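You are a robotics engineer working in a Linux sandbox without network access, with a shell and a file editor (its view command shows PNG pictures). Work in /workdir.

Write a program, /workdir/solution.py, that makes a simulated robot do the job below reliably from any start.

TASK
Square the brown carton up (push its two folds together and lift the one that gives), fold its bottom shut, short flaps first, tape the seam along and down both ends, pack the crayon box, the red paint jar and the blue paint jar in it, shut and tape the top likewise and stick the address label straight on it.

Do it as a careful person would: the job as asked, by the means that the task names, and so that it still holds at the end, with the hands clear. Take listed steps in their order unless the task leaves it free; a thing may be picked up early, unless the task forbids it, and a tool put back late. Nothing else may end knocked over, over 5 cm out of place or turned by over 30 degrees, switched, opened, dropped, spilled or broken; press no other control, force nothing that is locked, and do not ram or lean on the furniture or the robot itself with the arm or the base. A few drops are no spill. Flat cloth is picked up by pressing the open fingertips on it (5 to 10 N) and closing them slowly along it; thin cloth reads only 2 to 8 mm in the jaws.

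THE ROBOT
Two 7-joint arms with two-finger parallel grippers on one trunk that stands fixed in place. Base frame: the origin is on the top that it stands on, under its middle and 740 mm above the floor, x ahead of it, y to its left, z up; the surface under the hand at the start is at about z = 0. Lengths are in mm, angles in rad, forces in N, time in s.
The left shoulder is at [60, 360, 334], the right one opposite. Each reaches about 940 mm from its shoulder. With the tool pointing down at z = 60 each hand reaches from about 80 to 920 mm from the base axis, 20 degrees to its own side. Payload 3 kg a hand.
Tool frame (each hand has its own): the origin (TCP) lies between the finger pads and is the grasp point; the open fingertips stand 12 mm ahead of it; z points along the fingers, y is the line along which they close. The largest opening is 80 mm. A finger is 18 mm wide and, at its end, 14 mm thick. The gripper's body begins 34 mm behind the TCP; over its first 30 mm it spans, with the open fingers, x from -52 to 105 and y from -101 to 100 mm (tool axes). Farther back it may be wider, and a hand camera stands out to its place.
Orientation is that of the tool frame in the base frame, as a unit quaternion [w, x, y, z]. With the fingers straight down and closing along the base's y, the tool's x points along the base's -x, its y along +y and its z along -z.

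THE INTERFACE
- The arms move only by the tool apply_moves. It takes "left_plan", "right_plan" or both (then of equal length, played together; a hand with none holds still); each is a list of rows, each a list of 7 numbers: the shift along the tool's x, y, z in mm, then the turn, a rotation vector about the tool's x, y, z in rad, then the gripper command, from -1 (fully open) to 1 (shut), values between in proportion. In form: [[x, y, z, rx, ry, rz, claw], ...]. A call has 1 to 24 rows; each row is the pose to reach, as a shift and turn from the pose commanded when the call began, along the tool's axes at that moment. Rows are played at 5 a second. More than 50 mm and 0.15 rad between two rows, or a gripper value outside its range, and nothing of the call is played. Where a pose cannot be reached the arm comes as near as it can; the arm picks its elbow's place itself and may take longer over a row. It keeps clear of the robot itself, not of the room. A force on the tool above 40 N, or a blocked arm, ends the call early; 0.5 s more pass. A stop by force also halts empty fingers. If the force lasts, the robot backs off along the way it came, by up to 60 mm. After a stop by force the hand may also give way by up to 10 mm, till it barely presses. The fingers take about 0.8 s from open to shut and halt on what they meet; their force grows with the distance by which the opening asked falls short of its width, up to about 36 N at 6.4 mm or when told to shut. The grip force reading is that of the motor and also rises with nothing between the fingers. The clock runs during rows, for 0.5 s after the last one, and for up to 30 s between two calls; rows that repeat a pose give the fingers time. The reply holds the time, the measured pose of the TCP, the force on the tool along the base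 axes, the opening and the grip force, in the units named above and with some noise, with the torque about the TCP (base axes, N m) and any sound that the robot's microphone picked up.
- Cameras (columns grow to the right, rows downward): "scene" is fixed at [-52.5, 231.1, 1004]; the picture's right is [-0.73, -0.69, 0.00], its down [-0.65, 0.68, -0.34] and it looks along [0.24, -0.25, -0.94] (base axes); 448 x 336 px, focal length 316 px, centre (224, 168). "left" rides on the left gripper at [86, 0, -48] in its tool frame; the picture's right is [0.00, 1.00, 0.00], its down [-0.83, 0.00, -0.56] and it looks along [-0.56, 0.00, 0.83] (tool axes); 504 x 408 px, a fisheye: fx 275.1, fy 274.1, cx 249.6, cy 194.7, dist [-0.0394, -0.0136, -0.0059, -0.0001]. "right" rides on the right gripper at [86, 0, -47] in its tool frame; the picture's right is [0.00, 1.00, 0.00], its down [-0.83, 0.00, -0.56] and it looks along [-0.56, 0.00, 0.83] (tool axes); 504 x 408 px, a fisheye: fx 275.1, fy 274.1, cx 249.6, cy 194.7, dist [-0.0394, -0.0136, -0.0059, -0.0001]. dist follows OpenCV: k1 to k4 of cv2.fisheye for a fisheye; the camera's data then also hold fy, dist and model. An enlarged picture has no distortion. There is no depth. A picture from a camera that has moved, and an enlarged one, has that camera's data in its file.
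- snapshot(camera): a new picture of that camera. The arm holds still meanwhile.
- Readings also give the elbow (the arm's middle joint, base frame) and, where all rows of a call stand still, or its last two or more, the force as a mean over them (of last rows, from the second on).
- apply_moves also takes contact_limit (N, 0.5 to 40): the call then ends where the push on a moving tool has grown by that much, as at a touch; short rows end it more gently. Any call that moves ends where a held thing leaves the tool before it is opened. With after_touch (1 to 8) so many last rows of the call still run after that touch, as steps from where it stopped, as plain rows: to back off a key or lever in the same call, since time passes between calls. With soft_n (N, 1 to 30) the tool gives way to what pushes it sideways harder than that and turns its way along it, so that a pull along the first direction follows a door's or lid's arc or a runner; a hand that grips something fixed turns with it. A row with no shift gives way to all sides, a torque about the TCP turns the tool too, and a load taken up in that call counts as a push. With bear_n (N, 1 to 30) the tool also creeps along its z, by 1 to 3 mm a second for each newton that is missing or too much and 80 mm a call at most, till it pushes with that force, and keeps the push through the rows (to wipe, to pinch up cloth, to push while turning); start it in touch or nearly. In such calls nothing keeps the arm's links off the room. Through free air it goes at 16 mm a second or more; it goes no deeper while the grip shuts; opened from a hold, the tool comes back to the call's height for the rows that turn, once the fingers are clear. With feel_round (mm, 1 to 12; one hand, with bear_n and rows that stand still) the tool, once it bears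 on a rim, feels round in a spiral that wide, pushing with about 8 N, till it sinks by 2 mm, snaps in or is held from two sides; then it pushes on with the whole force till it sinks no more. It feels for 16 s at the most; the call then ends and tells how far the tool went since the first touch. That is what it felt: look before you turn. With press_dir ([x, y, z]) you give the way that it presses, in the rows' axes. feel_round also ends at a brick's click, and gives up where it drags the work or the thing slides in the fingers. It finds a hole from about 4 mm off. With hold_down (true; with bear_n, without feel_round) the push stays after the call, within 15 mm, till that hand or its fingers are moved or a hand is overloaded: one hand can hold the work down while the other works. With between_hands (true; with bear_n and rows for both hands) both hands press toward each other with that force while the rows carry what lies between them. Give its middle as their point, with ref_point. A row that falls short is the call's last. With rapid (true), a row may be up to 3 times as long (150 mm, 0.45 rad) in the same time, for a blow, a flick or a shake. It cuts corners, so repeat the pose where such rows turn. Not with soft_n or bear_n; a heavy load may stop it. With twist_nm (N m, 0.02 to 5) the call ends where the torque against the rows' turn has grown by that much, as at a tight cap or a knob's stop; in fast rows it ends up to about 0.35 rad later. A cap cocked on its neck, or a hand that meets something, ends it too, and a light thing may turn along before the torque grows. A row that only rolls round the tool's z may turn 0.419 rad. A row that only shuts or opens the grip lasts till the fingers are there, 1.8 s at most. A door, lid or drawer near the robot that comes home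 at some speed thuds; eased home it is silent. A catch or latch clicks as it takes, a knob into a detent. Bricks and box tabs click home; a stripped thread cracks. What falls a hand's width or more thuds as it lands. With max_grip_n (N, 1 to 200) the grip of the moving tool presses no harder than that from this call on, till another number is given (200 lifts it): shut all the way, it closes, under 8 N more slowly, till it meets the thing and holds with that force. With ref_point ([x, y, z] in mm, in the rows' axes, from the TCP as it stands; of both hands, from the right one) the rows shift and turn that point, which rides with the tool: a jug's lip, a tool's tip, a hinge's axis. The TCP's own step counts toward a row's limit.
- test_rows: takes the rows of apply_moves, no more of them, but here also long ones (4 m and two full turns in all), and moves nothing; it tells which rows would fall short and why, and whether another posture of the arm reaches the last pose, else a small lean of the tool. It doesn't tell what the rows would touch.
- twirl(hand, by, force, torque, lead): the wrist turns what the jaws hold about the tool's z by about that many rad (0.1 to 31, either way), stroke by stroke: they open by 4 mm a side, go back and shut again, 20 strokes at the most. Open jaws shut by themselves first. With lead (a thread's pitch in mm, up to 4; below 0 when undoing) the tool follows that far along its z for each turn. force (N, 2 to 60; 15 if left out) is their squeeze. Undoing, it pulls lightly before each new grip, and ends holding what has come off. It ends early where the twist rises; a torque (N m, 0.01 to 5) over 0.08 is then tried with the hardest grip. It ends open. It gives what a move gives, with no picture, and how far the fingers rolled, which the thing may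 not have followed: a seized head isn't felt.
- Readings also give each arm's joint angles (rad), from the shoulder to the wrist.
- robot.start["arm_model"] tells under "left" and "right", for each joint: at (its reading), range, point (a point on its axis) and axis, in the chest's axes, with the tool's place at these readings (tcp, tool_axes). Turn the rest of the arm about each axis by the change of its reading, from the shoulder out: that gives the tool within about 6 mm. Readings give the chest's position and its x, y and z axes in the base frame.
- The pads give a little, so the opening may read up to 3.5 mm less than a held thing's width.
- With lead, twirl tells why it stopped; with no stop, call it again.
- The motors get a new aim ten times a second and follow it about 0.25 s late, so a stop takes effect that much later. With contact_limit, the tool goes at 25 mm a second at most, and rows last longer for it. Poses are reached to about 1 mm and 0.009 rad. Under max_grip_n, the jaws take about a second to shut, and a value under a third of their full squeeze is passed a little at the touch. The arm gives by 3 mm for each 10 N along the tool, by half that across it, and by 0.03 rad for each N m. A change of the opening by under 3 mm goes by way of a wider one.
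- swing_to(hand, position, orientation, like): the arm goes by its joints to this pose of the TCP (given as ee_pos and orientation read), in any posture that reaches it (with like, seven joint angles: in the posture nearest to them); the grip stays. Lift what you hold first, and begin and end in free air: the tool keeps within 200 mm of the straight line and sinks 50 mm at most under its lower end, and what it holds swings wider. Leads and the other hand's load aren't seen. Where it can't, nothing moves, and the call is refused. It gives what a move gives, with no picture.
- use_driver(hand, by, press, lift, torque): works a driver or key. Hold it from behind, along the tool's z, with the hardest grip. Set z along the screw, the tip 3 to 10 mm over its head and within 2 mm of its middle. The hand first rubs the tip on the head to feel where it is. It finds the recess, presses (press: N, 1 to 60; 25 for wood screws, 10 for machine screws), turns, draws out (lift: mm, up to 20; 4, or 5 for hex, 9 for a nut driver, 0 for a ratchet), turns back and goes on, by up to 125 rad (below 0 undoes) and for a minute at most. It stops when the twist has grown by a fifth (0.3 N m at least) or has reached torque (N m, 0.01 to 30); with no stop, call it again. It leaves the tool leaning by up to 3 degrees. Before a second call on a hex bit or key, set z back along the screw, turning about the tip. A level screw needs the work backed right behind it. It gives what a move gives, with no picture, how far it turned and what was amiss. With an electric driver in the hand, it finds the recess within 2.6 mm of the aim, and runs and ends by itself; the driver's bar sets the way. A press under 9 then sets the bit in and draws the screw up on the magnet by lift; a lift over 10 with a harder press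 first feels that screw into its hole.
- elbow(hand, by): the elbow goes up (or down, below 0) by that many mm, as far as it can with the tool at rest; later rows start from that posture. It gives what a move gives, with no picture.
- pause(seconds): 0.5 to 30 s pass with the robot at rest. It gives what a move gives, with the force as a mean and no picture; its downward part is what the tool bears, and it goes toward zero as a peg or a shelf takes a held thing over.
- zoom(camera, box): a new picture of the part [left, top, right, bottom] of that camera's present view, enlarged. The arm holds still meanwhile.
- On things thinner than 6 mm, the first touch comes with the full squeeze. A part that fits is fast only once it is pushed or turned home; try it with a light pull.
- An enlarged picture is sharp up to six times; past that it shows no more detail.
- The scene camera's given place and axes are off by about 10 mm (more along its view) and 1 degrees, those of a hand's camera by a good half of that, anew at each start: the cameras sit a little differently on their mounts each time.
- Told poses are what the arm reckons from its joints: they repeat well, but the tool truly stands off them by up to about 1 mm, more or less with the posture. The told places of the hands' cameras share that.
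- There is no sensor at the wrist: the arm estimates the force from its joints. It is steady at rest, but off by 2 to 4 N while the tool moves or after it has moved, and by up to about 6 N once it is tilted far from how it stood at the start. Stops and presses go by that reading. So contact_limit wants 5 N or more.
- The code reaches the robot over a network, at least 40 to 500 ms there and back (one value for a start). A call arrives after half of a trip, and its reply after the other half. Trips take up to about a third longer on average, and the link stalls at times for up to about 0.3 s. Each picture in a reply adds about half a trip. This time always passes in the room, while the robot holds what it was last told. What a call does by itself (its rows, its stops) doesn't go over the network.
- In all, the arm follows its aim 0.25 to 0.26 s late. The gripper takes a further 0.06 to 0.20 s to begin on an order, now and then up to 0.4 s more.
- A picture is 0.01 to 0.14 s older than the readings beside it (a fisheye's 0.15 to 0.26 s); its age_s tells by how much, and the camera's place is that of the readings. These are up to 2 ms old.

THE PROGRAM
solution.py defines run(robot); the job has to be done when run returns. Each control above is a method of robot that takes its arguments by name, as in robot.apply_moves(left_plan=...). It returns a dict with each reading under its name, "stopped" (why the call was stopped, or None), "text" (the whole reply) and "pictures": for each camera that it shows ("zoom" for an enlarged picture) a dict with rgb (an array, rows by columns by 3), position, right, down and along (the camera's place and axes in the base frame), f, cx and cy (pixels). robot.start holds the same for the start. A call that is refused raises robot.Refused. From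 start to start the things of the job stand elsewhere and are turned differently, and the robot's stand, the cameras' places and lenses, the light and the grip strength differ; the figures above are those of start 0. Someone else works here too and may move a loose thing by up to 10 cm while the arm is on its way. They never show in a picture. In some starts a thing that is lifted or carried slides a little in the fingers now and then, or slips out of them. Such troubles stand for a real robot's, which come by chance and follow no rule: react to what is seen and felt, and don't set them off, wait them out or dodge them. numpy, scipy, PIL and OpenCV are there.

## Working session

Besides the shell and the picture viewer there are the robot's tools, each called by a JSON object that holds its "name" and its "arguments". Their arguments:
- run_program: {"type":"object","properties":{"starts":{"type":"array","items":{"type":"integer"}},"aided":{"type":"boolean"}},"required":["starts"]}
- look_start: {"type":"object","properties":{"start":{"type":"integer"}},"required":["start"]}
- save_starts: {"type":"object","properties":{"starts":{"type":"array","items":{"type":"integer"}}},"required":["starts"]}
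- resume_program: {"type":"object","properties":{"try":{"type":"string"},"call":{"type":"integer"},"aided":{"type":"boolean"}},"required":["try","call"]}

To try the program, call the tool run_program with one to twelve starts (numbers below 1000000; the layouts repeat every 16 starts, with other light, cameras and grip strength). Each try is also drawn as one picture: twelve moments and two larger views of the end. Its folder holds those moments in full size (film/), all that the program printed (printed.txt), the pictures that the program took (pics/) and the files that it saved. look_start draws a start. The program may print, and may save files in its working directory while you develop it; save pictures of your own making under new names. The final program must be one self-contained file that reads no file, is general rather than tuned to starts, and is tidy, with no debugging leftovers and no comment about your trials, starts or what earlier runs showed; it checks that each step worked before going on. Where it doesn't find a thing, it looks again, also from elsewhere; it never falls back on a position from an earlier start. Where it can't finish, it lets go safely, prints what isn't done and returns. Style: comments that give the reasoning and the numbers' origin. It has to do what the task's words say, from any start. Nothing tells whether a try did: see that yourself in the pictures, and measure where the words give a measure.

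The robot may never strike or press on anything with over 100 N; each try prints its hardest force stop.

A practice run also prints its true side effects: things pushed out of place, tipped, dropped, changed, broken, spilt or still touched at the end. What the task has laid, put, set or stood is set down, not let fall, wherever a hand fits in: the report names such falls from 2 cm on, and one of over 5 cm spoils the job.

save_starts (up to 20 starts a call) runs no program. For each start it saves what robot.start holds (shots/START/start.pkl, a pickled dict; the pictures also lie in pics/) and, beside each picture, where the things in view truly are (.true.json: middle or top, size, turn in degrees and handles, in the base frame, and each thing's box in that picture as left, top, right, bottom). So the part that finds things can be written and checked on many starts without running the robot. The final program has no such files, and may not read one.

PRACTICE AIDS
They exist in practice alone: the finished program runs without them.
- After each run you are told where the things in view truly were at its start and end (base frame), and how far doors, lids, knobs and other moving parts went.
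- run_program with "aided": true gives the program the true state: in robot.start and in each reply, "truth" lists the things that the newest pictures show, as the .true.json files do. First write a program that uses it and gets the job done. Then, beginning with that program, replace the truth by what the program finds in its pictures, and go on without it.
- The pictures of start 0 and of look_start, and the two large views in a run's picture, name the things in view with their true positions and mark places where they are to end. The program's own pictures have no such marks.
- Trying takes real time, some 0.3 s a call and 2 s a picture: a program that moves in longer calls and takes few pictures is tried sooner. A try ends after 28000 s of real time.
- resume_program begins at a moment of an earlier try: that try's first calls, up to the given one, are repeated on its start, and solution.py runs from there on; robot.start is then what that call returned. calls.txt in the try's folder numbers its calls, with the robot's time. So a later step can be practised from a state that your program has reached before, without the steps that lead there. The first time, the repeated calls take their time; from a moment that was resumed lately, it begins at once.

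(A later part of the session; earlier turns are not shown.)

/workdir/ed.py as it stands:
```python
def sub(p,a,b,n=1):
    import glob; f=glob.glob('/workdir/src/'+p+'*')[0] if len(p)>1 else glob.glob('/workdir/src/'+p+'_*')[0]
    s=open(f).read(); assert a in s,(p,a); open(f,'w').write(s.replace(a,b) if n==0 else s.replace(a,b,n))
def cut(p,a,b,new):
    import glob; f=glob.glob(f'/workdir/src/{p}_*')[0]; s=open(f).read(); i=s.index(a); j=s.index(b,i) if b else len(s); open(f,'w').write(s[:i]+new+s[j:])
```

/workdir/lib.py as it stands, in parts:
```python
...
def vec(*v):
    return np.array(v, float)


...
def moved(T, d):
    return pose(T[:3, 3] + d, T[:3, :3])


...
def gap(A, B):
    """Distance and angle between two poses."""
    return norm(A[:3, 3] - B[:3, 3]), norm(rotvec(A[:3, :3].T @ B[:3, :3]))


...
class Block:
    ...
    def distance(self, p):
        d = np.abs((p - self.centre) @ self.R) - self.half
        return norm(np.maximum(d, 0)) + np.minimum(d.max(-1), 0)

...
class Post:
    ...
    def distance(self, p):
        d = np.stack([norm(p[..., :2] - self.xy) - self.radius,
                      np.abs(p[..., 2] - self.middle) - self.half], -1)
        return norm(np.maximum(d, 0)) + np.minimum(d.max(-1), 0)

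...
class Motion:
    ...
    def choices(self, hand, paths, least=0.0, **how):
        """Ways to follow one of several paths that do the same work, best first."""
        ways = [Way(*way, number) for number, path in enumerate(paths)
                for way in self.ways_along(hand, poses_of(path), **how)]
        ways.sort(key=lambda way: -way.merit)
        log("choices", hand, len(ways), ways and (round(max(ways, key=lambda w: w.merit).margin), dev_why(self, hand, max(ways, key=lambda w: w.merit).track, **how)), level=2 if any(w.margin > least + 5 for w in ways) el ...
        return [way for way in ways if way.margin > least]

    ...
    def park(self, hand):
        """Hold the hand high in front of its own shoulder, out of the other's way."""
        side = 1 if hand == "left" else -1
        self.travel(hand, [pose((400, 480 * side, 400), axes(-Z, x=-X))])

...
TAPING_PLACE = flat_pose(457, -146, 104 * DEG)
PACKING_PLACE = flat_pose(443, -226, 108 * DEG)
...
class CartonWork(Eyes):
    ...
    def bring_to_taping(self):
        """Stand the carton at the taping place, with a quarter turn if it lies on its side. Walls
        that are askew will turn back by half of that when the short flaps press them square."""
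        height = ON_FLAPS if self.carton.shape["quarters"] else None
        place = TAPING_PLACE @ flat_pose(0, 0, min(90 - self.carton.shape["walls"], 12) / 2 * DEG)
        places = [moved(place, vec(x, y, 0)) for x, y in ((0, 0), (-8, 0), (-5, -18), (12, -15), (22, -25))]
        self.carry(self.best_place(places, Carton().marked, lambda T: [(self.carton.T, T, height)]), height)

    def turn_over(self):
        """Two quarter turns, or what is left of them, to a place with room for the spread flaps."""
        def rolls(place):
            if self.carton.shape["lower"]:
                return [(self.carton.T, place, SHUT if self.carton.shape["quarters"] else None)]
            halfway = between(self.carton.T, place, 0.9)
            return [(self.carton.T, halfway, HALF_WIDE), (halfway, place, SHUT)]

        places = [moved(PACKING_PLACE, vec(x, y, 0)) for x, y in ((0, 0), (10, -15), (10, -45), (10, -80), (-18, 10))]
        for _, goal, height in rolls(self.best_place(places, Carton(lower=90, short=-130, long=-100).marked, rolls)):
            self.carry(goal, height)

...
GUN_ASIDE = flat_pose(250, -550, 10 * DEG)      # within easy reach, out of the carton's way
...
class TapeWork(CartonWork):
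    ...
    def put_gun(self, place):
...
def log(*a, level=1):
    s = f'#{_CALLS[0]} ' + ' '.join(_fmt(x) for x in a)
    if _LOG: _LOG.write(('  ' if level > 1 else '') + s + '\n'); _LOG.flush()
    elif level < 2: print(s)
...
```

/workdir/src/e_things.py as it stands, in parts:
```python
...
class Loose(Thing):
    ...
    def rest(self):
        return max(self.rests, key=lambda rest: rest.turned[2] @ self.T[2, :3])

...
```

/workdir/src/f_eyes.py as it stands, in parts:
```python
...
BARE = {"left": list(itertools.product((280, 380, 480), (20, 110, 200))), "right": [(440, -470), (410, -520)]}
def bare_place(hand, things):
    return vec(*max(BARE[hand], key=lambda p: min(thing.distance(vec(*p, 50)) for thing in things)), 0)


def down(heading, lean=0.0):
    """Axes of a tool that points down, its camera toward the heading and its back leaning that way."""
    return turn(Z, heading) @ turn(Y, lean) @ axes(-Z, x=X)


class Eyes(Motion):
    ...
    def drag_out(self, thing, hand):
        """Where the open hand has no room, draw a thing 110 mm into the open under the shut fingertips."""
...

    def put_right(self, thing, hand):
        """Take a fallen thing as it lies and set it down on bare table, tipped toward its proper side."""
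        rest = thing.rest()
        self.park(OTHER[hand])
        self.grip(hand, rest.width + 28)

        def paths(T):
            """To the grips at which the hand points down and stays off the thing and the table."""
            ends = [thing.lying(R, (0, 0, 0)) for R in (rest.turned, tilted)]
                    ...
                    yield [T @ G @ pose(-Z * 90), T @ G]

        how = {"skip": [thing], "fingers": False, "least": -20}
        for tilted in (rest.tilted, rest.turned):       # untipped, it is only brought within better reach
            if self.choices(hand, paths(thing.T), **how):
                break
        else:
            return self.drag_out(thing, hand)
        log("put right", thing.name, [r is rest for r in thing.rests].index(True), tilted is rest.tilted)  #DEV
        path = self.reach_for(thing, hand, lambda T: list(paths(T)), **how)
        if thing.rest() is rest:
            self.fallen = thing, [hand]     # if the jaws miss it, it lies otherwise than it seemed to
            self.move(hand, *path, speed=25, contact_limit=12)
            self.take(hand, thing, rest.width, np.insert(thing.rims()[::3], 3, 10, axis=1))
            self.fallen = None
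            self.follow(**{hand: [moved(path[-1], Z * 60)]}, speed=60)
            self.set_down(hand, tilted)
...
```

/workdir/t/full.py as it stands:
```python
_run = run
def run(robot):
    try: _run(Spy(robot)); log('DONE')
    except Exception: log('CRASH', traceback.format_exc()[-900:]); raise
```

```bash
cd /workdir && cat src/h_tape.py && diff <(cat src_067/f_eyes.py) src/f_eyes.py | head -150
```

```text
# ------------------------------------------------------------------ taping

GUN_GRIP = pose((-42, -19, 31), turn(Y, -30 * DEG) @ axes(-Z, x=X))     # next to the gun's centre of mass
GUN_BALLS = np.array([(x, -19, 29, r) for x, r in ((-142, 29), (-110, 20), (-80, 18))]
                     + [(*(vec(*HUB, 28) + 30 * level(k * np.pi / 3)), 34) for k in range(6)]
                     + [(105, -30, 28, 28), (137, -45, 15, 19), (137, -45, 40, 19)])
SLID_BALLS = np.vstack([GUN_BALLS + (x, 0, 0, x / 10) for x in (0, 55, 110)])   # anywhere along the handle
GUN_ASIDE = flat_pose(250, -550, 10 * DEG)      # within easy reach, out of the carton's way

# The roller's way: along the seam and above the top (mm), and how far the gun's nose points down
# (degrees). Tape sticks only where the roller, 11 mm in radius, presses with some 6 N, so the way
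# runs as far inside the carton as the arm gives at that force: 6.5 mm on the walls, 3.5 on the
# top. It rounds the corners in the air, where the roller would catch. The gun turns as it goes, so
# that only the roller touches; turned back at the end, its blade meets the wall and cuts.
TO_NEAR_WALL = [(-170, -20, 50), (-120, -34, 50)]
NEAR_WALL = [(-108, -34, 50), (-108, -3, 50)]
NEAR_CORNER = [(-112, 8, 50), (-109, 16, 55), (-99, 17, 72)]
TOP_BEGIN = [(-93, 8, 76), (-68, 8, 85), (-40, 8, 88)]
TOP_REST = [(0, 7, 120), (60, 6, 130), (98, 6, 130), (110, 8, 130), (118, 6, 142), (120, -8, 155)]
FAR_WALL = [(108, -8, 155), (108, -42, 155)]
CUT = [(109, -42, 140), (110, -42, 134), (112, -42, 130), (113, -42, 127), (114, -42, 124), (115, -42, 120)]
AWAY = [(135, -38, 130), (150, -35, 134)]


def closing_path(camera):
    """From the middle of the top: the open hand comes down astride the two long flaps, which stand
    half open, and shuts as it sinks, so that each finger stays 60 mm from its flap's crease."""
    R = turn(Y, 15 * DEG) @ axes(-Z, x=camera * X)
    path = []
    for a in vec(45, 55, 65, 75, 85, 90) * DEG:
        inward, up = 60 * np.sin(a) - 4 * np.cos(a), 60 * np.cos(a) + 4 * np.sin(a) - 2
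        path.append((placed(R, (9 * camera, 0, TIP), (60, 0, up)), 2 * (70 - inward)))
    first, (last, shut) = path[0][0], path[-1]
    return [(moved(first, Z * 90), 80), (first, 80)] + path + [(moved(last, -Z * 6), shut)]


class TapeWork(CartonWork):
    """Tapes the carton's upper seam: the right hand leads the gun, the left holds the carton."""

    def __init__(self, robot):
        super().__init__(robot)
        self.gun, self.gun_home, self.hub_at_grasp = tape_gun(), None, None
        self.tape_heard = None      # of a strip that is laid but not yet looked at

    def top(self, T=None):
        return (self.carton.T if T is None else T) @ pose(Z * (self.carton.height + SHUT))

    def within_reach(self, T):
        """The pose beside T at which the gun can be held. The middle of the hand, which reaches
        101 mm to either side, must stay 208 mm from the axis of the arm's foot."""
        def shortfall(U):
            return max(0, 208 - norm((at(U @ GUN_GRIP, -65 * Z) - self.arm["right"].chain.shoulder)[:2]))
        return min((T @ pose(Y * side * d) for d in range(0, 25, 4) for side in (-1, 1)), key=shortfall)

    def gun_paths(self, T):
        """Near the arm's foot the hand has to come in from farther out."""
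        G = self.within_reach(T) @ GUN_GRIP
        return [[moved(G, (*d, 100)), moved(G, Z * 45), G] for d in ((60, -60), (100, -30), (30, -100), (0, 0))]

    def hub_in_hand(self):
        """How far the held gun's hub is seen off its place; infinite if it is nowhere near."""
        arm, view = self.arm["right"], self.view("right")
        view.robot = []
        hub = Thing("hub", [RED], [Post(HUB, 36, 53.9, 54.1)], T=arm.T @ inv(GUN_GRIP))
        for plane in ([0, 1, 2], [2, 0, 1]):        # across the view, then along the jaws
            hub.T, support = fit(hub, [view], [], 10, 0, hub.T[:3, plane])
        log("hub", support, (GUN_GRIP @ inv(arm.T) @ hub.T)[:3, 3]); dev_held(self, "right")  #DEV
        if MOCK: return np.zeros(3)  #DEV
        return (GUN_GRIP @ inv(arm.T) @ hub.T)[:3, 3] if support > 0.25 else np.full(3, np.inf)

    def gun_slide(self):
        return norm(self.hub_in_hand() - self.hub_at_grasp)

    def take_gun(self):
        """If the gun lies too near the arm's foot, the inner finger draws it out as the jaws shut."""
        path = self.fetch(self.gun, "right", 80, self.gun_paths, least=-8, fingers=False)
        if self.gun_home is None:
            self.gun_home = self.gun.T
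        self.move("right", *path[1:], speed=70)
        self.follow(right=[(path[-1], opening) for opening in np.linspace(80, HANDLE, 10)])
        self.gun.T = path[-1] @ inv(GUN_GRIP)
        self.take("right", self.gun, HANDLE, GUN_BALLS)
        self.hub_at_grasp = self.hub_in_hand()
        if norm(self.hub_at_grasp) > 8:     # the camera alone may err by 5 mm
            self.let_go("right", 46, self.gun.T)
            raise Failed("the tape gun does not sit right in the jaws")
        self.move("right", *path[1::-1], speed=70)

    def put_gun(self, place):
        if not self.arm["right"].held:
            self.take_gun()
        elif self.gun_slide() > 10:
            self.arm["right"].load = carried(SLID_BALLS, GUN_GRIP)
        paths = self.gun_paths(moved(place, Z * 1.5))       # the gun sags by that much in the grip
        path = paths[self.travel("right", *paths, least=-8, fingers=False, load=NO_LOAD)]
        if not self.follow(right=path[1:2], speed=70):
            self.follow(right=path[2:], speed=40, contact_limit=15)
        self.let_go("right", 46, self.within_reach(place))
        self.move("right", *path[1::-1])
        self.find(self.gun, ["right"])

    def return_gun(self):
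        self.put_gun(self.gun_home)
        off, askew = gap(self.gun.T, self.gun_home)
        if off > 36 or askew > 15 * DEG:
            raise Failed("the tape gun does not lie where it was found")

    def lay_tape(self):
        """Lay one strip; tells whether it was heard to unroll on the near wall, the top and the far wall."""
        arm, roller = self.arm["right"], at(inv(GUN_GRIP), ROLLER)

        def poses(way, offset=(0, 0, 0)):
            return [self.top() @ placed(turn(Y, a * DEG) @ axes(Y, x=X), ROLLER, vec(s, 0, z) + offset) @ GUN_GRIP
                    for s, z, a in way]

        def check_grip(slack):
            if self.gun_slide() > slack:
                self.follow(right=[arm.aim @ inv(GUN_GRIP) @ pose(-X * 60) @ GUN_GRIP], speed=50)
                raise Failed("the tape gun slid in the fingers")

        def press(way, inward, depth):
            """Begin a way, and give the offset to it at which the arm gives by `depth`. A weak grip
            gives as well: the handle pries the jaws open, by 1 mm for some 5 mm at the roller."""
            offset = np.zeros(3)
            for _ in range(3):
                self.move("right", *poses(way[:1], offset), speed=30)
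                give = (at(arm.aim, roller) - at(arm.T, roller)) @ self.carton.T[:3, :3] @ inward
                missing = depth - give - 5 * max(0, arm.width - unloaded)
                log("press", way[0], offset, missing, arm.force @ self.carton.T[:3, :3], arm.width)  #DEV
                if MOCK: return offset  #DEV
                if abs(missing) < 1.4:
                    break
                offset = offset + inward * np.clip(0.8 * missing, -4, 2.5)
            return offset

        def roll(way, offset):
            self.heard = []
            self.move("right", *poses(way, offset), speed=40)
            check_grip(12)
            log("rolled", way[-1], at(inv(self.top()) @ arm.T, roller), arm.force @ self.carton.T[:3, :3], self.heard)  #DEV
            if MOCK: return True  #DEV
            return "rip" in self.heard

        def closing(T):
            return [[(self.top(T) @ P, opening) for P, opening in closing_path(camera)] for camera in (1, -1)]

        def at_edge(lean):
            edge = self.top() @ placed(down(-np.pi / 2, lean * DEG), (9, 0, TIP), (55, -65, 0))
            return [moved(edge, Z * 30), moved(edge, -Z * 7.5)]     # 17 N, or the gun turns the carton

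        first, second = TO_NEAR_WALL + NEAR_WALL + NEAR_CORNER + TOP_BEGIN, TOP_REST + FAR_WALL + CUT + AWAY
        beside = {"skip": [self.carton], "other": False, "least": -6}
        self.park("left")
        if arm.held:
            self.put_gun(GUN_ASIDE)     # to take it anew after a mishap
        self.take_gun()
        self.grip("left", 80)
        self.travel("right", poses(first + second), **beside)
        holding = self.reach_for(self.carton, "left", closing, extra=[self.swept("right", poses(first))], **beside)
        self.move("left", *holding[:2], speed=90)
        self.move("left", *holding[2:], speed=40)
        log("holding", self.arm["left"].force)  #DEV
        unloaded = arm.width
        for P in poses(TO_NEAR_WALL):
            self.move("right", P, speed=70)
            check_grip(5)
        sound = [roll(NEAR_WALL + NEAR_CORNER, press(NEAR_WALL, X, 6.5))]
        offset = press(TOP_BEGIN, -Z, 3.5)
        if not roll(TOP_BEGIN, offset):
            raise Failed("the tape did not unroll")
        # This much tape holds the flaps, so the left hand can clear the seam and hold the top's edge.
        self.carton.reshape(long=90)
        edges = [at_edge(lean) for lean in (40, 37, 33)]
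        beside.update(extra=[self.swept("right", poses(second))], least=-40)    # a begun strip must be ended
        ways = self.choices("left", edges, **beside)
        holding = edges[ways[0].number if ways else -1]
        self.move("left", moved(self.arm["left"].aim, Z * 30), (holding[0], 70))
        self.travel("left", holding, **beside)
        self.move("left", holding[1], speed=30)
        log("holding", self.arm["left"].force)  #DEV
        sound.append(roll(TOP_REST, offset))
        offset = press(FAR_WALL, -X, 6.5)
        sound.append(roll(FAR_WALL, offset))
        self.heard = []
        for P in poses(CUT, offset):
            if "snap" not in self.heard:
                self.move("right", P, speed=30)
        self.move("right", *poses(AWAY), speed=70)
        self.move("left", holding[0])
        self.park("left")
        log("sound", sound)  #DEV
        return sound

    def tape_shows(self):
        """Whether orange tape is seen on the near wall, all along the top and on the far wall: each
        hand looks at its own end, and compares the middle of the seam with the bare card beside it."""
        views = [view for hand, end in END.items()
                 for view in self.look(hand, at(self.top(), (end * 230, 30, 190)), at(self.top(), (end * 70, 0, 0)))]
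        if len(views) < 2 or not self.spot(self.carton, views, (30, 12), (130, 45)):
            return [False] * 3

        def taped(view, T, along):
            tint = view.colour(grid(T, along, vec(-48, -42, -12, 0, 12, 42, 48)), view.logarithms()) @ ORANGE
            log("tape", 1, (tint[2:5].mean(0) - np.median(tint[[0, 1, 5, 6]], 0)).round(1).tolist())  #DEV
            if MOCK: return True  #DEV
            return np.mean(tint[2:5].mean(0) - np.median(tint[[0, 1, 5, 6]], 0) > 0.25) > 0.8

        ends = list(zip(views, END.values()))
        far, near = (taped(view, self.top() @ pose(end * HALF_LONG * X, turn(Y, np.pi / 2)), np.arange(8, 37, 4))
                     for view, end in ends)
        return [near, all(taped(view, self.top(), end * np.arange(0, 97, 4)) for view, end in ends), far]

    def tape(self):
        """Glare can hide tape from the camera, and a short stretch may unroll without a sound, so
        each stretch has to be either seen or heard."""
        self.tape_heard = self.tape_heard or self.lay_tape()
        self.put_gun(GUN_ASIDE)
        heard, self.tape_heard = self.tape_heard, None
        if not np.logical_or(heard, self.tape_shows()).all():
            raise Failed("the tape did not stick all along the seam")

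6a7,10
> def bare_place(hand, things):
>     return vec(*max(BARE[hand], key=lambda p: min(thing.distance(vec(*p, 50)) for thing in things)), 0)
> 
> 
73c77,78
<         support, T = max(found, key=lambda f: f[0])
---
>         best = max(support for support, _ in found)
>         support, T = next(f for f in found if f[0] >= 0.94 * best)      # of near equals, the likelier
109,112c114,123
<             if len(choices) == 2:
<                 chosen = self.travel_both(choices, **how)
<             else:
<                 chosen = {hand: self.travel(hand, *choices[hand], **how) for hand in choices}
---
>             try:
>                 if len(choices) == 2:
>                     chosen = self.travel_both(choices, **how)
>                 else:
>                     chosen = {hand: self.travel(hand, *choices[hand], **how) for hand in choices}
>             except Bumped:      # perhaps into the thing itself, so see where it is before the next try
>                 for hand in choices:
>                     self.rise(hand)
>                 self.search(thing, list(choices))
>                 raise
134,135c145
<         arm = self.arm[hand]
<         place = max(BARE[hand], key=lambda p: min(thing.distance(vec(*p, 50)) for thing in self.things))
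---
>         arm, place = self.arm[hand], bare_place(hand, self.things)
137c147
<             G = arm.held.lying(turn(Z, yaw * DEG) @ tilted, (*place, 0)) @ arm.held_at
---
>             G = arm.held.lying(turn(Z, yaw * DEG) @ tilted, place) @ arm.held_at
145a156,172
>     def drag_out(self, thing, hand):
>         """Where the open hand has no room, draw a thing 110 mm into the open under the shut fingertips."""
>         above, others = thing.middle() + 100 * Z, self.others(thing) + self.frame + self.room
>         top = above - Z * min(thing.entry(above, -Z[None])[0] - 15, 100)
>         ways = [110 * level(a * DEG) for a in range(0, 360, 30)]
>         way = max(ways, key=lambda w: min(other.distance(top + w) for other in others))
>         tools = [placed(down(a * DEG, lean * DEG), (0, 0, TIP), top) for a in range(0, 360, 45) for lean in (0, 35)]
>         paths = [[T @ pose(-Z * 90), T, moved(T, way)] for T in tools]
>         log("drag", top, way)  #DEV
>         self.grip(hand, 0)
>         self.move(hand, paths[self.travel(hand, *paths, skip=[thing])][1], speed=60)
>         if self.touch(hand, -Z * 35):
>             self.follow(**{hand: [self.arm[hand].aim]}, dwell=4, bear_n=15)
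>             self.follow(**{hand: [moved(self.arm[hand].aim, way)]}, speed=40, bear_n=15)
>         self.rise(hand)
>         self.search(thing, [hand])
> 
162,164c189,194
<         how, tilted = {"skip": [thing], "fingers": False, "least": -20}, rest.tilted
<         if not self.choices(hand, paths(thing.T), **how):
<             tilted = rest.turned        # first bring it within better reach
---
>         how = {"skip": [thing], "fingers": False, "least": -20}
>         for tilted in (rest.tilted, rest.turned):       # untipped, it is only brought within better reach
>             if self.choices(hand, paths(thing.T), **how):
>                 break
>         else:
>             return self.drag_out(thing, hand)
167a198
>             self.fallen = thing, [hand]     # if the jaws miss it, it lies otherwise than it seemed to
169a201
>             self.fallen = None
186c218
<     def insist(self, action, *arguments, tries=6):
---
>     def insist(self, action, *arguments, tries=10):
```

```bash
cd /workdir && cat > q2.py <<'EOF'
from ed import *
cut('f','def bare_place(hand, things):','def down(heading','')
sub('f','''        arm, place = self.arm[hand], bare_place(hand, self.things)
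''','''        arm = self.arm[hand]
        place = max(BARE[hand], key=lambda p: min(thing.distance(vec(*p, 50)) for thing in self.things))
''')
sub('f','tilted, place) @ arm.held_at','tilted, (*place, 0)) @ arm.held_at')
cut('f','    def drag_out(self, thing, hand):','    def put_right(self','')
cut('f','''        how = {"skip": [thing], "fingers": False, "least": -20}''','''        log("put right"''','''        how, tilted = {"skip": [thing], "fingers": False, "least": -20}, rest.tilted
        if not self.choices(hand, paths(thing.T), **how):
            tilted = rest.turned        # first bring it within better reach
''')
sub('g','''    def turn_over(self):''','''    def mend_place(self):
        """A falling tape gun may have knocked the carton away from where the arms can work on it."""
        if gap(self.carton.T, TAPING_PLACE)[0] > 70:
            self.bring_to_taping()

    def turn_over(self):''')
sub('g','''        places = [moved(PACKING_PLACE''','''        if not self.carton.shape["lower"]:
            self.mend_place()
        places = [moved(PACKING_PLACE''')
sub('h','''        self.park("left")
        if arm.held:
            self.put_gun(GUN_ASIDE)     # to take it anew after a mishap
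''','''        if arm.held:
            self.put_gun(GUN_ASIDE)     # to take it anew after a mishap
            self.mend_place()
        self.park("left")
''')
EOF
python3 q2.py; sed -n 1,12p src/f_eyes.py; cat src/e_things.py | sed -n 60,136p
```

```text
# ------------------------------------------------------------------ looking

# Places within each hand's easy reach, among which to choose one that is bare.
BARE = {"left": list(itertools.product((280, 380, 480), (20, 110, 200))), "right": [(440, -470), (410, -520)]}


def down(heading, lean=0.0):
    """Axes of a tool that points down, its camera toward the heading and its back leaning that way."""
    return turn(Z, heading) @ turn(Y, lean) @ axes(-Z, x=X)


class Eyes(Motion):


def leaflet(T=None):
    """A sheet that leans back (toward y) on two fins."""
    return Thing("leaflet", [WHITE], [Block((-210, 0, 0), (210, 1.5, 304), LEAFLET_FACE)],
                 [Block((-185, -30, 0), (185, 0, 210), pose((0, 96, 0), turn(X, 26 * DEG)))], T)


# One way for a thing to lie, and how it is put right from there. turned: its axes; pinch, across,
# width: where the jaws take it, along which of its axes, and how wide it is there; tilted: its axes
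# as it is set down again, past the angle from which it tips toward its proper side.
Rest = collections.namedtuple("Rest", "turned pinch across width tilted")
UPRIGHT = np.eye(3)
ITEM_LEVELS = (4, 27, 105)      # on the table, the board or the carton's floor; on the box; on a flap


class Loose(Thing):
    """A thing that may slip out of the fingers, and land in any of its rests at any of the levels."""

    def __init__(self, name, tints, marked, plain, rests, levels, enough):
        super().__init__(name, tints, marked, plain, enough=enough)
        self.rests, self.levels = rests, levels

    def rest(self):
        return max(self.rests, key=lambda rest: rest.turned[2] @ self.T[2, :3])

    def upright(self):
        return self.rest().turned is UPRIGHT

    def guesses(self):
        return [self.lying(rest.turned, (*self.middle()[:2], z)) for z in self.levels for rest in self.rests]


def tape_gun():
    """Lying on its side plate, x toward its nose; the handle and the roll's hub are red. It can also
    stand on its roll and nose, on its roll and handle, or on its back. With the plate upward, it
    needs two quarter turns."""
    nose, tail, back = (turn(Y, a * DEG) @ turn(X, b * DEG) for a, b in ((48, -90), (-22, -90), (-7, 90)))
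    rests = [Rest(UPRIGHT, (-42, -19, 31), Y, HANDLE, UPRIGHT),
             Rest(nose, (-58, -19, 27), Z, 35, turn(X, 40 * DEG) @ nose),
             Rest(turn(X, 180 * DEG), (-52, -19, 23), Y, HANDLE, nose),
             Rest(tail, (-58, -19, 27), Z, 35, turn(X, 40 * DEG) @ tail),
             Rest(back, (37, 48, 29), Z, 50, turn(X, -40 * DEG) @ back)]
    return Loose("tape gun", [[RED], [RED], [ORANGE]],
                 [Block((-153.5, -30, 13), (-25, -8, 40)), Post(HUB, 37, 53.5, 54.5), Post(HUB, 54, 5, 53)],
                 [Block((-39, -35, 0), (80, 25, 3)), Post(ROLLER, 14, 0, 51),
                  Block((-85, -8, 0), (0, 14, 51), flat_pose(*ROLLER[:2], -48 * DEG))], rests, [0], 0.5)


def label():
    """x runs from the end that is pinched to the other."""
    return Thing("label", [BRIGHT], [Block((-45, -31, -0.3), (45, 31, 0.3))])


FEEDER = Block((-21, -58, -75), (93, 58, -1))       # under the label, which overhangs it by 24 mm


def goods_board():
    return Thing("goods board", [BROWN], [Block((-85, -80, 0), (85, 80, BOARD_TOP))])


def crayon_box():
    """Nothing else is yellow, and in the dark of the carton only some of its edges show."""
    rests = [Rest(UPRIGHT, (0, 0, 21), X, 52, UPRIGHT),
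             Rest(turn(Y, 90 * DEG), (-18, 0, 11), Z, 22, turn(Y, 55 * DEG)),
             Rest(turn(X, 90 * DEG), (0, 30, 11), X, 52, turn(X, 25 * DEG))]
    return Loose("crayon box", [YELLOW], [Block((-26, -47.5, 0), (26, 47.5, 22))], [], rests, ITEM_LEVELS, 0.4)


def jar(name, tint):
    """Lid and paint have the same tint, but the paint shows only dimly through the glass."""
    rests = [Rest(UPRIGHT, (0, 0, 34), X, 48, UPRIGHT),
             Rest(turn(X, 90 * DEG), (0, 0, 19), X, 45.5, turn(X, 22 * DEG)),
             Rest(turn(X, 180 * DEG), (0, 0, 16), X, 45.5, turn(X, 112 * DEG))]
    return Loose(name, [tint], [Post((0, 0), 24, 31, 40)], [Post((0, 0), 22, 0, 28)], rests, ITEM_LEVELS, 0.6)
```

```bash
cd /workdir && cat > q2.py <<'EOF'
from ed import *
sub('h','''        if arm.held:
            self.put_gun(GUN_ASIDE)     # to take it anew after a mishap
            self.mend_place()
        self.park("left")
''','''        self.park("left")
        if arm.held:
            self.put_gun(GUN_ASIDE)     # to take it anew after a mishap
            self.mend_place()
''')
sub('g','''            self.bring_to_taping()

    def turn_over''','''            self.bring_to_taping()
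            self.park("left")

    def turn_over''')
EOF
python3 q2.py; cat src/c_motion.py; python3 build.py t/full.py; ./m.sh 4 11
```

```text
HAND_BALLS = hand_balls()
NO_LOAD = np.zeros((0, 4))
TIP = 12.4      # from the TCP to the fingertips
Way = collections.namedtuple("Way", "track margin merit number")


class Arm:
    """What is known of one arm: its latest readings and the pose and opening last ordered."""

    def __init__(self, name, start):
        chest = pose(start["chest position"], np.array(start["chest axes"]).T)
        self.name, self.chain = name, Chain(start["arm_model"][name], chest)
        self.read(start)
        self.aim, self.opening = self.T.copy(), min(self.width, 80.0)
        self.held, self.held_at = None, None    # a thing, and the tool's pose in that thing's frame
        self.held_width, self.load = 0, NO_LOAD  # its width, and its shape as spheres in the tool frame

    def read(self, reply):
        def get(key):
            return np.array(reply[f"{self.name}_{key}"], float)
        self.T = pose(get("ee_pos"), Rotation.from_quat(np.roll(get("orientation"), -1)).as_matrix())
        self.q, self.force, self.moment = get("joint angles"), get("ft_force"), get("moment")
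        self.width = float(get("grip_width"))

    def on_tool(self, opening=None, fingers=True, load=None):
        """Spheres that ride on the tool. A finger is 14 mm thick at its end and 26 at its root."""
        half = (self.opening if opening is None else opening) / 2
        tips = [(0, s * (half + y), z, r) for s in (-1, 1)
                for y, z, r in ((7, 3, 10), (10, -12, 11), (17, -27, 13))]
        return np.vstack([HAND_BALLS] + [tips] * fingers + [self.load if load is None else load])

    def as_obstacle(self, track=None):
        """The room that the arm takes now, or all along a track of postures."""
        centres, radii = self.chain.balls(self.q if track is None else track, self.on_tool(self.width))
        return Balls(centres.reshape(-1, 3), np.tile(radii, len(centres)))


def carried(balls, grip):
    """Spheres of a thing's frame, in the frame of the tool that holds it at `grip`."""
    return np.column_stack([at(inv(grip), balls[:, :3]), balls[:, 3]])


def poses_of(path):
    return [step[0] if isinstance(step, tuple) else step for step in path]


class Motion:
    """Moves both arms among the known obstacles."""

    def __init__(self, robot):
        self.robot = robot
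        self.arm = {hand: Arm(hand, robot.start) for hand in OTHER}
        self.heard = []
        self.random = np.random.default_rng(0)
        self.things, self.unseen, self.fallen = [], [], None
        # Where the arms may not go: the wall behind the table, the wall to its right, the shelf
        # over it, and the unseen room above and behind the robot.
        far = 3000
        self.room = [Block((735, -far, 0), (far, far, far)), Block((-far, -far, 0), (far, -1070, far)),
                     Block((450, -far, 712), (far, far, far)), Block((-far, -far, 980), (far, far, far)),
                     Block((-far, -far, 0), (-400, far, far))]
        # The robot's own fixed parts: the camera mast (it leans back by 1 in 4), its foot and
        # bracket, and the arms' feet with the room that the robot keeps round them.
        heights = np.arange(100, 1150, 35.0)
        mast = np.column_stack([np.maximum(25 - heights / 4, -165), 0 * heights, heights])
        self.frame = [Balls(mast, np.where(heights > 850, 100.0, 24.0)), Post((0, 0), 50, 0, 90),
                      Block((-150, -32, 75), (72, 32, 112))]
        for arm in self.arm.values():
            foot = arm.chain.shoulder * (1, 1, 0)
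            self.frame += [Post(foot, 92, 0, 240), Block((-155, -95, 0), (-35, 95, 90), pose(foot))]

    # -------------------------------------------------------------- planning

    def clearance(self, hand, Q, skip=(), extra=(), other=True, **tool):
        """Least distance (mm) of each posture from the table, the robot and the things."""
        arm = self.arm[hand]
        P, r = arm.chain.balls(Q, arm.on_tool(**tool))
        near_shoulder, beyond_elbow = 8, 17     # counts of Chain's spheres, from the foot out
        own = norm(P[:, beyond_elbow:, None] - P[:, None, :near_shoulder])
        least = (own - r[beyond_elbow:, None] - r[:near_shoulder]).min((1, 2))
        P, r = P[:, near_shoulder - 2:], r[near_shoulder - 2:]
        shapes = self.frame + self.room + self.unseen + list(extra) + [self.arm[OTHER[hand]].as_obstacle()] * other
        shapes += [thing for thing in self.things if thing not in skip]
        free = P[..., 2]
        for shape in shapes:
            free = np.minimum(free, shape.distance(P))
        return np.minimum(least, (free - r).min(1))

    def ways_along(self, hand, path, **how):
        """Ways for the arm to follow a path of tool poses: their joint tracks, margins and merits.
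        A margin is the least clearance in mm, and no more than 100 mm for each radian left to a
        joint's stop. Tracks of low agility have little merit: the real arm strays from them."""
        arm = self.arm[hand]
        chain = arm.chain
        seeds = np.vstack([arm.q, self.random.uniform(chain.low, chain.high, (100, 7))])
        tracks = chain.all_postures(path[0], seeds)[:, None]
        for T in densify(path, 30, 0.15)[1:]:
            if len(tracks):
                Q, error = chain.solve(tracks[:, -1], T, 5)
                smooth = (error < 0.5) & (np.abs(Q - tracks[:, -1]).max(1) < 0.55)
                tracks = np.concatenate([tracks, Q[:, None]], 1)[smooth]
        if not len(tracks):
            return []
        Q, shape = tracks.reshape(-1, 7), tracks.shape[:2]
        play = np.minimum(tracks - chain.low, chain.high - tracks).min((1, 2))
        margin = np.minimum(self.clearance(hand, Q, **how).reshape(shape).min(1), 100 * play)
        ease = np.minimum(margin, np.minimum(chain.agility(Q).reshape(shape).min(1) / 3, 25))
        merit = ease + 15 * np.minimum(play, 0.5) - 2 * norm(tracks[:, 0] - arm.q) - 2 * np.abs(tracks[:, :, 2]).mean(1)
        return zip(tracks, margin, merit)

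    def track(self, hand, path):
        """The postures that the arm will pass when it follows a path from where it is."""
        arm = self.arm[hand]
        track = [arm.q]
        for T in densify([arm.aim] + path, 40, 0.2)[1:]:
            track.append(arm.chain.solve(track[-1], T, 8)[0][0])
        return np.array(track)

    def swept(self, hand, path):
        return self.arm[hand].as_obstacle(self.track(hand, path))

    def route(self, hand, goal, leeway=np.inf):
        """Postures from the present one to the goal with free straight ways between them: directly,
        else with the tool raised at both ends, else by two random trees grown toward each other.
        The tool keeps within `leeway` mm of a line that runs 50 mm above its two ends."""
        arm = self.arm[hand]
        ends = np.array([arm.q, goal])
        at_ends = self.clearance(hand, ends)
        line = np.linspace(*arm.chain.places(ends), 20) + 50 * Z

        def reach(a, b):
            """How much of the way from a to b is free: by 25 mm, or less close to a tight end."""
            s = np.linspace(0, 1, 2 + int(np.abs(b - a).max() / 0.04))
            Q = a + s[:, None] * (b - a)
            needed = np.minimum(25, (at_ends - 2 + 15 * norm(Q[:, None] - ends)).min(1))
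            astray = cdist(arm.chain.places(Q), line).min(1) > leeway
            blocked = np.flatnonzero(astray | (self.clearance(hand, Q) < needed))
            return s[max(blocked[0] - 2, 0)] if len(blocked) else 1.0

        def grow(tree, target, stride):
            branch = min(tree, key=lambda b: norm(b[-1] - target))
            step = (target - branch[-1]) * min(1, stride / (norm(target - branch[-1]) + 1e-9))
            part = reach(branch[-1], branch[-1] + step)
            if part > 0:
                tree.append(branch + [branch[-1] + part * step])
            return part

        def raised(q, height):
            T = arm.chain.tool_pose(q)
            for z in np.arange(T[2, 3], height, 40):
                q = arm.chain.solve(q, moved(T, Z * (z + 40 - T[2, 3])), 6)[0][0]
            return np.clip(q, arm.chain.low + 0.15, arm.chain.high - 0.15)

        def shortened(way):
            for _ in range(4):
                way = [a + s * (b - a) for a, b in zip(way, way[1:]) for s in (0, 0.5)] + way[-1:]
                short, i = [way[0]], 0
                while i < len(way) - 1:
                    i = next(j for j in range(len(way) - 1, i, -1) if j == i + 1 or reach(way[i], way[j]) == 1)
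                    short.append(way[i])
                way = short[::-1]
            return way

        if reach(*ends) == 1:
            return list(ends)
        for height in (200, 280, 360, 440):
            way = [ends[0], raised(ends[0], height), raised(ends[1], height), ends[1]]
            if all(reach(a, b) == 1 for a, b in zip(way, way[1:])):
                return shortened(way)
        trees = [[[ends[0]]], [[ends[1]]]]
        for k in range(1500):
            mine, theirs = trees[k % 2], trees[1 - k % 2]
            s = self.random.uniform()
            sample = ends[0] + s * (ends[1] - ends[0]) + self.random.normal(0, min(0.3 + k / 200, 1.5), 7)
            if leeway < np.inf:
                sample = arm.chain.solve(sample, pose(line[int(s * len(line))]), 6, freedoms=3)[0][0]
            sample = np.clip(sample, arm.chain.low + 0.1, arm.chain.high - 0.1)
            if grow(mine, sample, 0.9) > 0 and grow(theirs, mine[-1][-1], np.inf) == 1:
                return shortened(trees[0][-1] + trees[1][-1][-2::-1])
        return None

    # -------------------------------------------------------------- moving

    def note(self, reply):
        """Take in a reply; gives why the robot stopped, or None."""
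        self.clock = reply["t"]  #DEV
        for arm in self.arm.values():
            arm.read(reply)
        for line in reply["text"].splitlines():
            if line.startswith("heard:"):
                self.heard += line[6:].replace(",", " ").split()
        return reply["stopped"]

    def check_hold(self, stopped):
        """If a held thing has slipped out, expect it under the hand, to be looked for there.
        The robot also reports a loss when a thing only shifts, and paper may read as empty jaws;
        so for paper it takes both signs, while for thicker things the jaws decide."""
        for hand, arm in self.arm.items():
            if MOCK: return  #DEV
            reported = f"({hand} hand): the held thing left" in str(stopped)
            if arm.held and (reported or arm.width < arm.held_width / 2 - 1):
                self.rest(1)
                log("lost?", arm.width)  #DEV
                if arm.width < 0.1:
                    thing, T = arm.held, arm.T @ inv(arm.held_at)
                    self.let_go(hand, 80, flat_pose(*T[:2, 3], yaw_of(T), thing.T[2, 3]))
                    self.fallen = thing, [hand]
                    raise Failed(f"the {thing.name} slipped out of the fingers")

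    def swing(self, hand, q, T=None):
        """Go to a posture by the joints, in pieces short enough that swing_to takes them straight."""
        arm = self.arm[hand]
        first = arm.q
        n = max(1, int(np.ceil(np.abs((q - first) * (1, 1, 1, 1, 0.7, 0.7, 0.3)).max() / 0.7)))
        for k in range(1, n + 1):
            like = first + (q - first) * k / n
            goal = T if k == n and T is not None else arm.chain.tool_pose(like)
            turned = np.roll(Rotation.from_matrix(goal[:3, :3]).as_quat(), 1)
            try:
                stopped = self.note(self.robot.swing_to(hand=hand, position=goal[:3, 3].tolist(),
                                                        orientation=turned.tolist(), like=like.tolist()))
            except self.robot.Refused:
                log("refused", hand, like, sys.exc_info()[1])  #DEV
                return False
            arm.aim = arm.T.copy() if stopped else goal
            log("swing", hand, arm.T[:3, 3], "q", arm.q, "off", np.abs(arm.q - like).max(), stopped, level=1 if stopped or np.abs(arm.q - like).max() > 0.15 else 2)  #DEV
            self.check_hold(stopped)
            if stopped and "held thing left" not in stopped:
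                raise Bumped(f"the {hand} arm met something on its way")
            # Where two joints lie in line they can share a turn in another way, which does no harm.
            same_shape = norm(arm.chain.elbow(arm.q) - arm.chain.elbow(like)) < 30
            if stopped or np.abs(arm.q - like).max() > (1.0 if same_shape else 0.35):
                return False
        return True

    def go_to(self, hand, q, T, attempt):
        """Go to a posture round the obstacles; tells whether the arm got there. A load is not swung
        wide at first, so that it would fall within reach; later attempts get more leeway."""
        for leeway in (90 + 40 * attempt, np.inf) if self.arm[hand].held else (np.inf,):
            way = self.route(hand, q, leeway)
            if way:
                if self.arm[hand].held: dev_route(self, hand, way)  #DEV
                return all(self.swing(hand, p) for p in way[1:-1]) and self.swing(hand, q, T)
        return False

    def choices(self, hand, paths, least=0.0, **how):
        """Ways to follow one of several paths that do the same work, best first."""
        ways = [Way(*way, number) for number, path in enumerate(paths)
                for way in self.ways_along(hand, poses_of(path), **how)]
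        ways.sort(key=lambda way: -way.merit)
        log("choices", hand, len(ways), ways and (round(max(ways, key=lambda w: w.merit).margin), dev_why(self, hand, max(ways, key=lambda w: w.merit).track, **how)), level=2 if any(w.margin > least + 5 for w in ways) else 1)  #DEV
        return [way for way in ways if way.margin > least]

    def travel(self, hand, *paths, **how):
        """Bring the hand through free air to the first pose of one of the paths, in a posture
        from which the rest of it can be followed, and give that path's number."""
        for attempt in range(8):
            ways = self.choices(hand, paths, **how)
            if not ways:
                break
            way = ways[attempt // 2 * 3 % len(ways)]
            if self.go_to(hand, way.track[0], poses_of(paths[way.number])[0], attempt):
                return way.number
        raise Failed(f"the {hand} hand found no way to {np.round(poses_of(paths[0])[0][:3, 3])}")

    def apart(self, left, right):
        """Least distance between the arms while they run along two tracks in step."""
        balls = []
        for arm, track in zip(self.arm.values(), (left, right)):
            steps = np.linspace(0, len(track) - 1, 9).round().astype(int)
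            balls.append(arm.chain.balls(track[steps], arm.on_tool()))
        (A, a), (B, b) = balls
        return (norm(A[:, :, None] - B[:, None]) - a[:, None] - b).min()

    def travel_both(self, paths, **how):
        """Like travel, for work that the hands do together; `paths` holds each hand's choices."""
        for attempt in range(6):
            ways = [self.choices(hand, paths[hand], other=False, **how)[attempt // 3 * 2:][:10] for hand in OTHER]
            pairs = [(self.apart(a.track, b.track), a, b) for a, b in itertools.product(*ways)]
            pairs = [p for p in pairs if p[0] > 0]
            if not pairs:
                continue
            chosen = dict(zip(OTHER, max(pairs, key=lambda p: min(p[0], 30) + p[1].merit + p[2].merit)[1:]))
            # The hand whose place is the freer of the other arm goes first.
            room = {"left": self.apart(chosen["left"].track[:1], self.arm["right"].q[None]),
                    "right": self.apart(self.arm["left"].q[None], chosen["right"].track[:1])}
            order = sorted(OTHER, key=room.get, reverse=True)
            if room[order[0]] < 25:
                self.park(order[1])
            if all(self.go_to(h, chosen[h].track[0], poses_of(paths[h][chosen[h].number])[0], attempt) for h in order):
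                return {hand: way.number for hand, way in chosen.items()}
        raise Failed("the hands found no way to their work")

    def park(self, hand):
        """Hold the hand high in front of its own shoulder, out of the other's way."""
        side = 1 if hand == "left" else -1
        self.travel(hand, [pose((400, 480 * side, 400), axes(-Z, x=-X))])

    def follow(self, speed=150.0, spin=0.7, dwell=0, left=None, right=None, **options):
        """Lead the tools along their paths, in step with each other, at `speed` mm/s and `spin`
        rad/s at most. A path holds poses, or pairs of a pose and the jaws' opening. Gives why
        the robot stopped, or None."""
        paths = {}
        for h, path in (("left", left), ("right", right)):
            if path is not None:
                paths[h] = [(self.arm[h].aim, self.arm[h].opening)]
                for step in path:
                    paths[h].append(step if isinstance(step, tuple) else (step, paths[h][-1][1]))
        rows = {h: [] for h in paths}
        for i in range(1, min(map(len, paths.values()))):
            n = max(steps_between(p[i - 1][0], p[i][0], speed / 5, spin / 5) for p in paths.values())
            for h, p in paths.items():
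                (A, a), (B, b) = p[i - 1], p[i]
                rows[h] += [(between(A, B, k / n), a + (b - a) * k / n) for k in range(1, n + 1)]
        rows = {h: r + r[-1:] * dwell for h, r in rows.items()}
        for first in range(0, min(map(len, rows.values())), 24):
            plans = {}
            for h in rows:
                arm = self.arm[h]
                steps = [(inv(arm.aim) @ T, opening) for T, opening in rows[h][first:first + 24]]
                plans[h + "_plan"] = [[*S[:3, 3].tolist(), *rotvec(S[:3, :3]).tolist(),
                                       float(np.clip(1 - opening / 40, -1, 1))] for S, opening in steps]
                arm.aim, arm.opening = rows[h][first + len(steps) - 1]
            stopped = self.note(self.robot.apply_moves(**plans, **options))
            for h in rows:
                arm = self.arm[h]
                log("rows", h, "t", self.clock, arm.T[:3, 3], "err", arm.T[:3, 3] - arm.aim[:3, 3], gap(arm.T, arm.aim)[1], "F", arm.force, "w", arm.width, "q", arm.q, stopped, level=1 if stopped else 2)  #DEV
                off, askew = gap(arm.T, arm.aim)
                if not stopped and "bear_n" not in options and (off > 14 or askew > 0.12):
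                    stopped = "the arm fell short"
                if stopped or "bear_n" in options:
                    arm.aim = arm.T.copy()
            self.check_hold(stopped)
            if stopped:
                return stopped
        return None

    def move(self, hand, *path, **options):
        """Follow a path with one hand; a stop is a failure."""
        self.move_both(**{hand: path}, **options)

    def move_both(self, **options):
        stopped = self.follow(**options)
        if stopped:
            raise Failed(f"a move was stopped ({stopped})")

    def shift(self, hand, d, **options):
        self.move(hand, moved(self.arm[hand].aim, d), **options)

    def touch(self, hand, d, speed=15):
        """Shift by d, but only till the tool meets something; tells whether it did."""
        return bool(self.follow(**{hand: [moved(self.arm[hand].aim, d)]}, speed=speed, contact_limit=5))

    def grip(self, hand, opening, **options):
        """Set the jaws' opening in mm; gives the opening that they came to."""
        arm = self.arm[hand]
        if opening != arm.opening or options:
            arm.opening = float(opening)
            self.follow(**{hand: [arm.aim]}, **options)
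        return arm.width

    def hold(self, hand, thing, grip, balls):
        """Note that the hand now holds a thing, with the tool at `grip` in the thing's frame."""
        arm = self.arm[hand]
        arm.held, arm.held_at, arm.held_width, arm.load = thing, grip, arm.width, carried(balls, grip)
        self.things.remove(thing)

    def take(self, hand, thing, width, balls=NO_LOAD):
        """Shut the jaws on a thing of this width; the pads give, so it may read up to 3.5 mm less."""
        arm = self.arm[hand]
        self.grip(hand, 0)
        log("take", thing.name, arm.width)  #DEV
        if MOCK: arm.width = width  #DEV
        if not max(width - 3.5, width / 3) < arm.width < width + 2:
            self.grip(hand, min(width + 24, 80))
            raise Failed(f"the jaws missed the {thing.name}")
        self.hold(hand, thing, inv(thing.T) @ arm.aim, balls)

    def let_go(self, hand, opening, T):
        """Open the jaws, and expect what they held at the pose T."""
        arm = self.arm[hand]
        arm.held.T = T
        self.things.append(arm.held)
        arm.held, arm.load = None, NO_LOAD
        self.grip(hand, opening)

    def rest(self, seconds=0.5):
        self.note(self.robot.pause(seconds=seconds))

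    def rise(self, hand):
        """Lift the hand out of its work: straight up, as far as the arm has room."""
        arm = self.arm[hand]
        track = self.track(hand, [moved(arm.aim, Z * z) for z in range(20, 101, 20)])
        room = self.clearance(hand, track, skip=self.things)
        free = np.cumprod(room[1:] > min(room[0] - 3, 10)).sum()
        if free and arm.aim[2, 3] < 280:
            self.follow(**{hand: [moved(arm.aim, Z * 20 * free)]}, speed=80)


== 4
s3 place [457.0 -146.0] 108.5 6;s6 place [443.0 -226.0] 108.0 6;s12 place [457.0 -146.0] 104.0 6;s17 place [300.0 -130.0] 100.0 6;s18 DONE;
== 11
s3 place [457.0 -146.0] 108.5 6;s6 place [443.0 -226.0] 108.0 6;s12 place [457.0 -146.0] 104.0 6;s17 place [290.0 -130.0] 100.0 6;s18 DONE;
```

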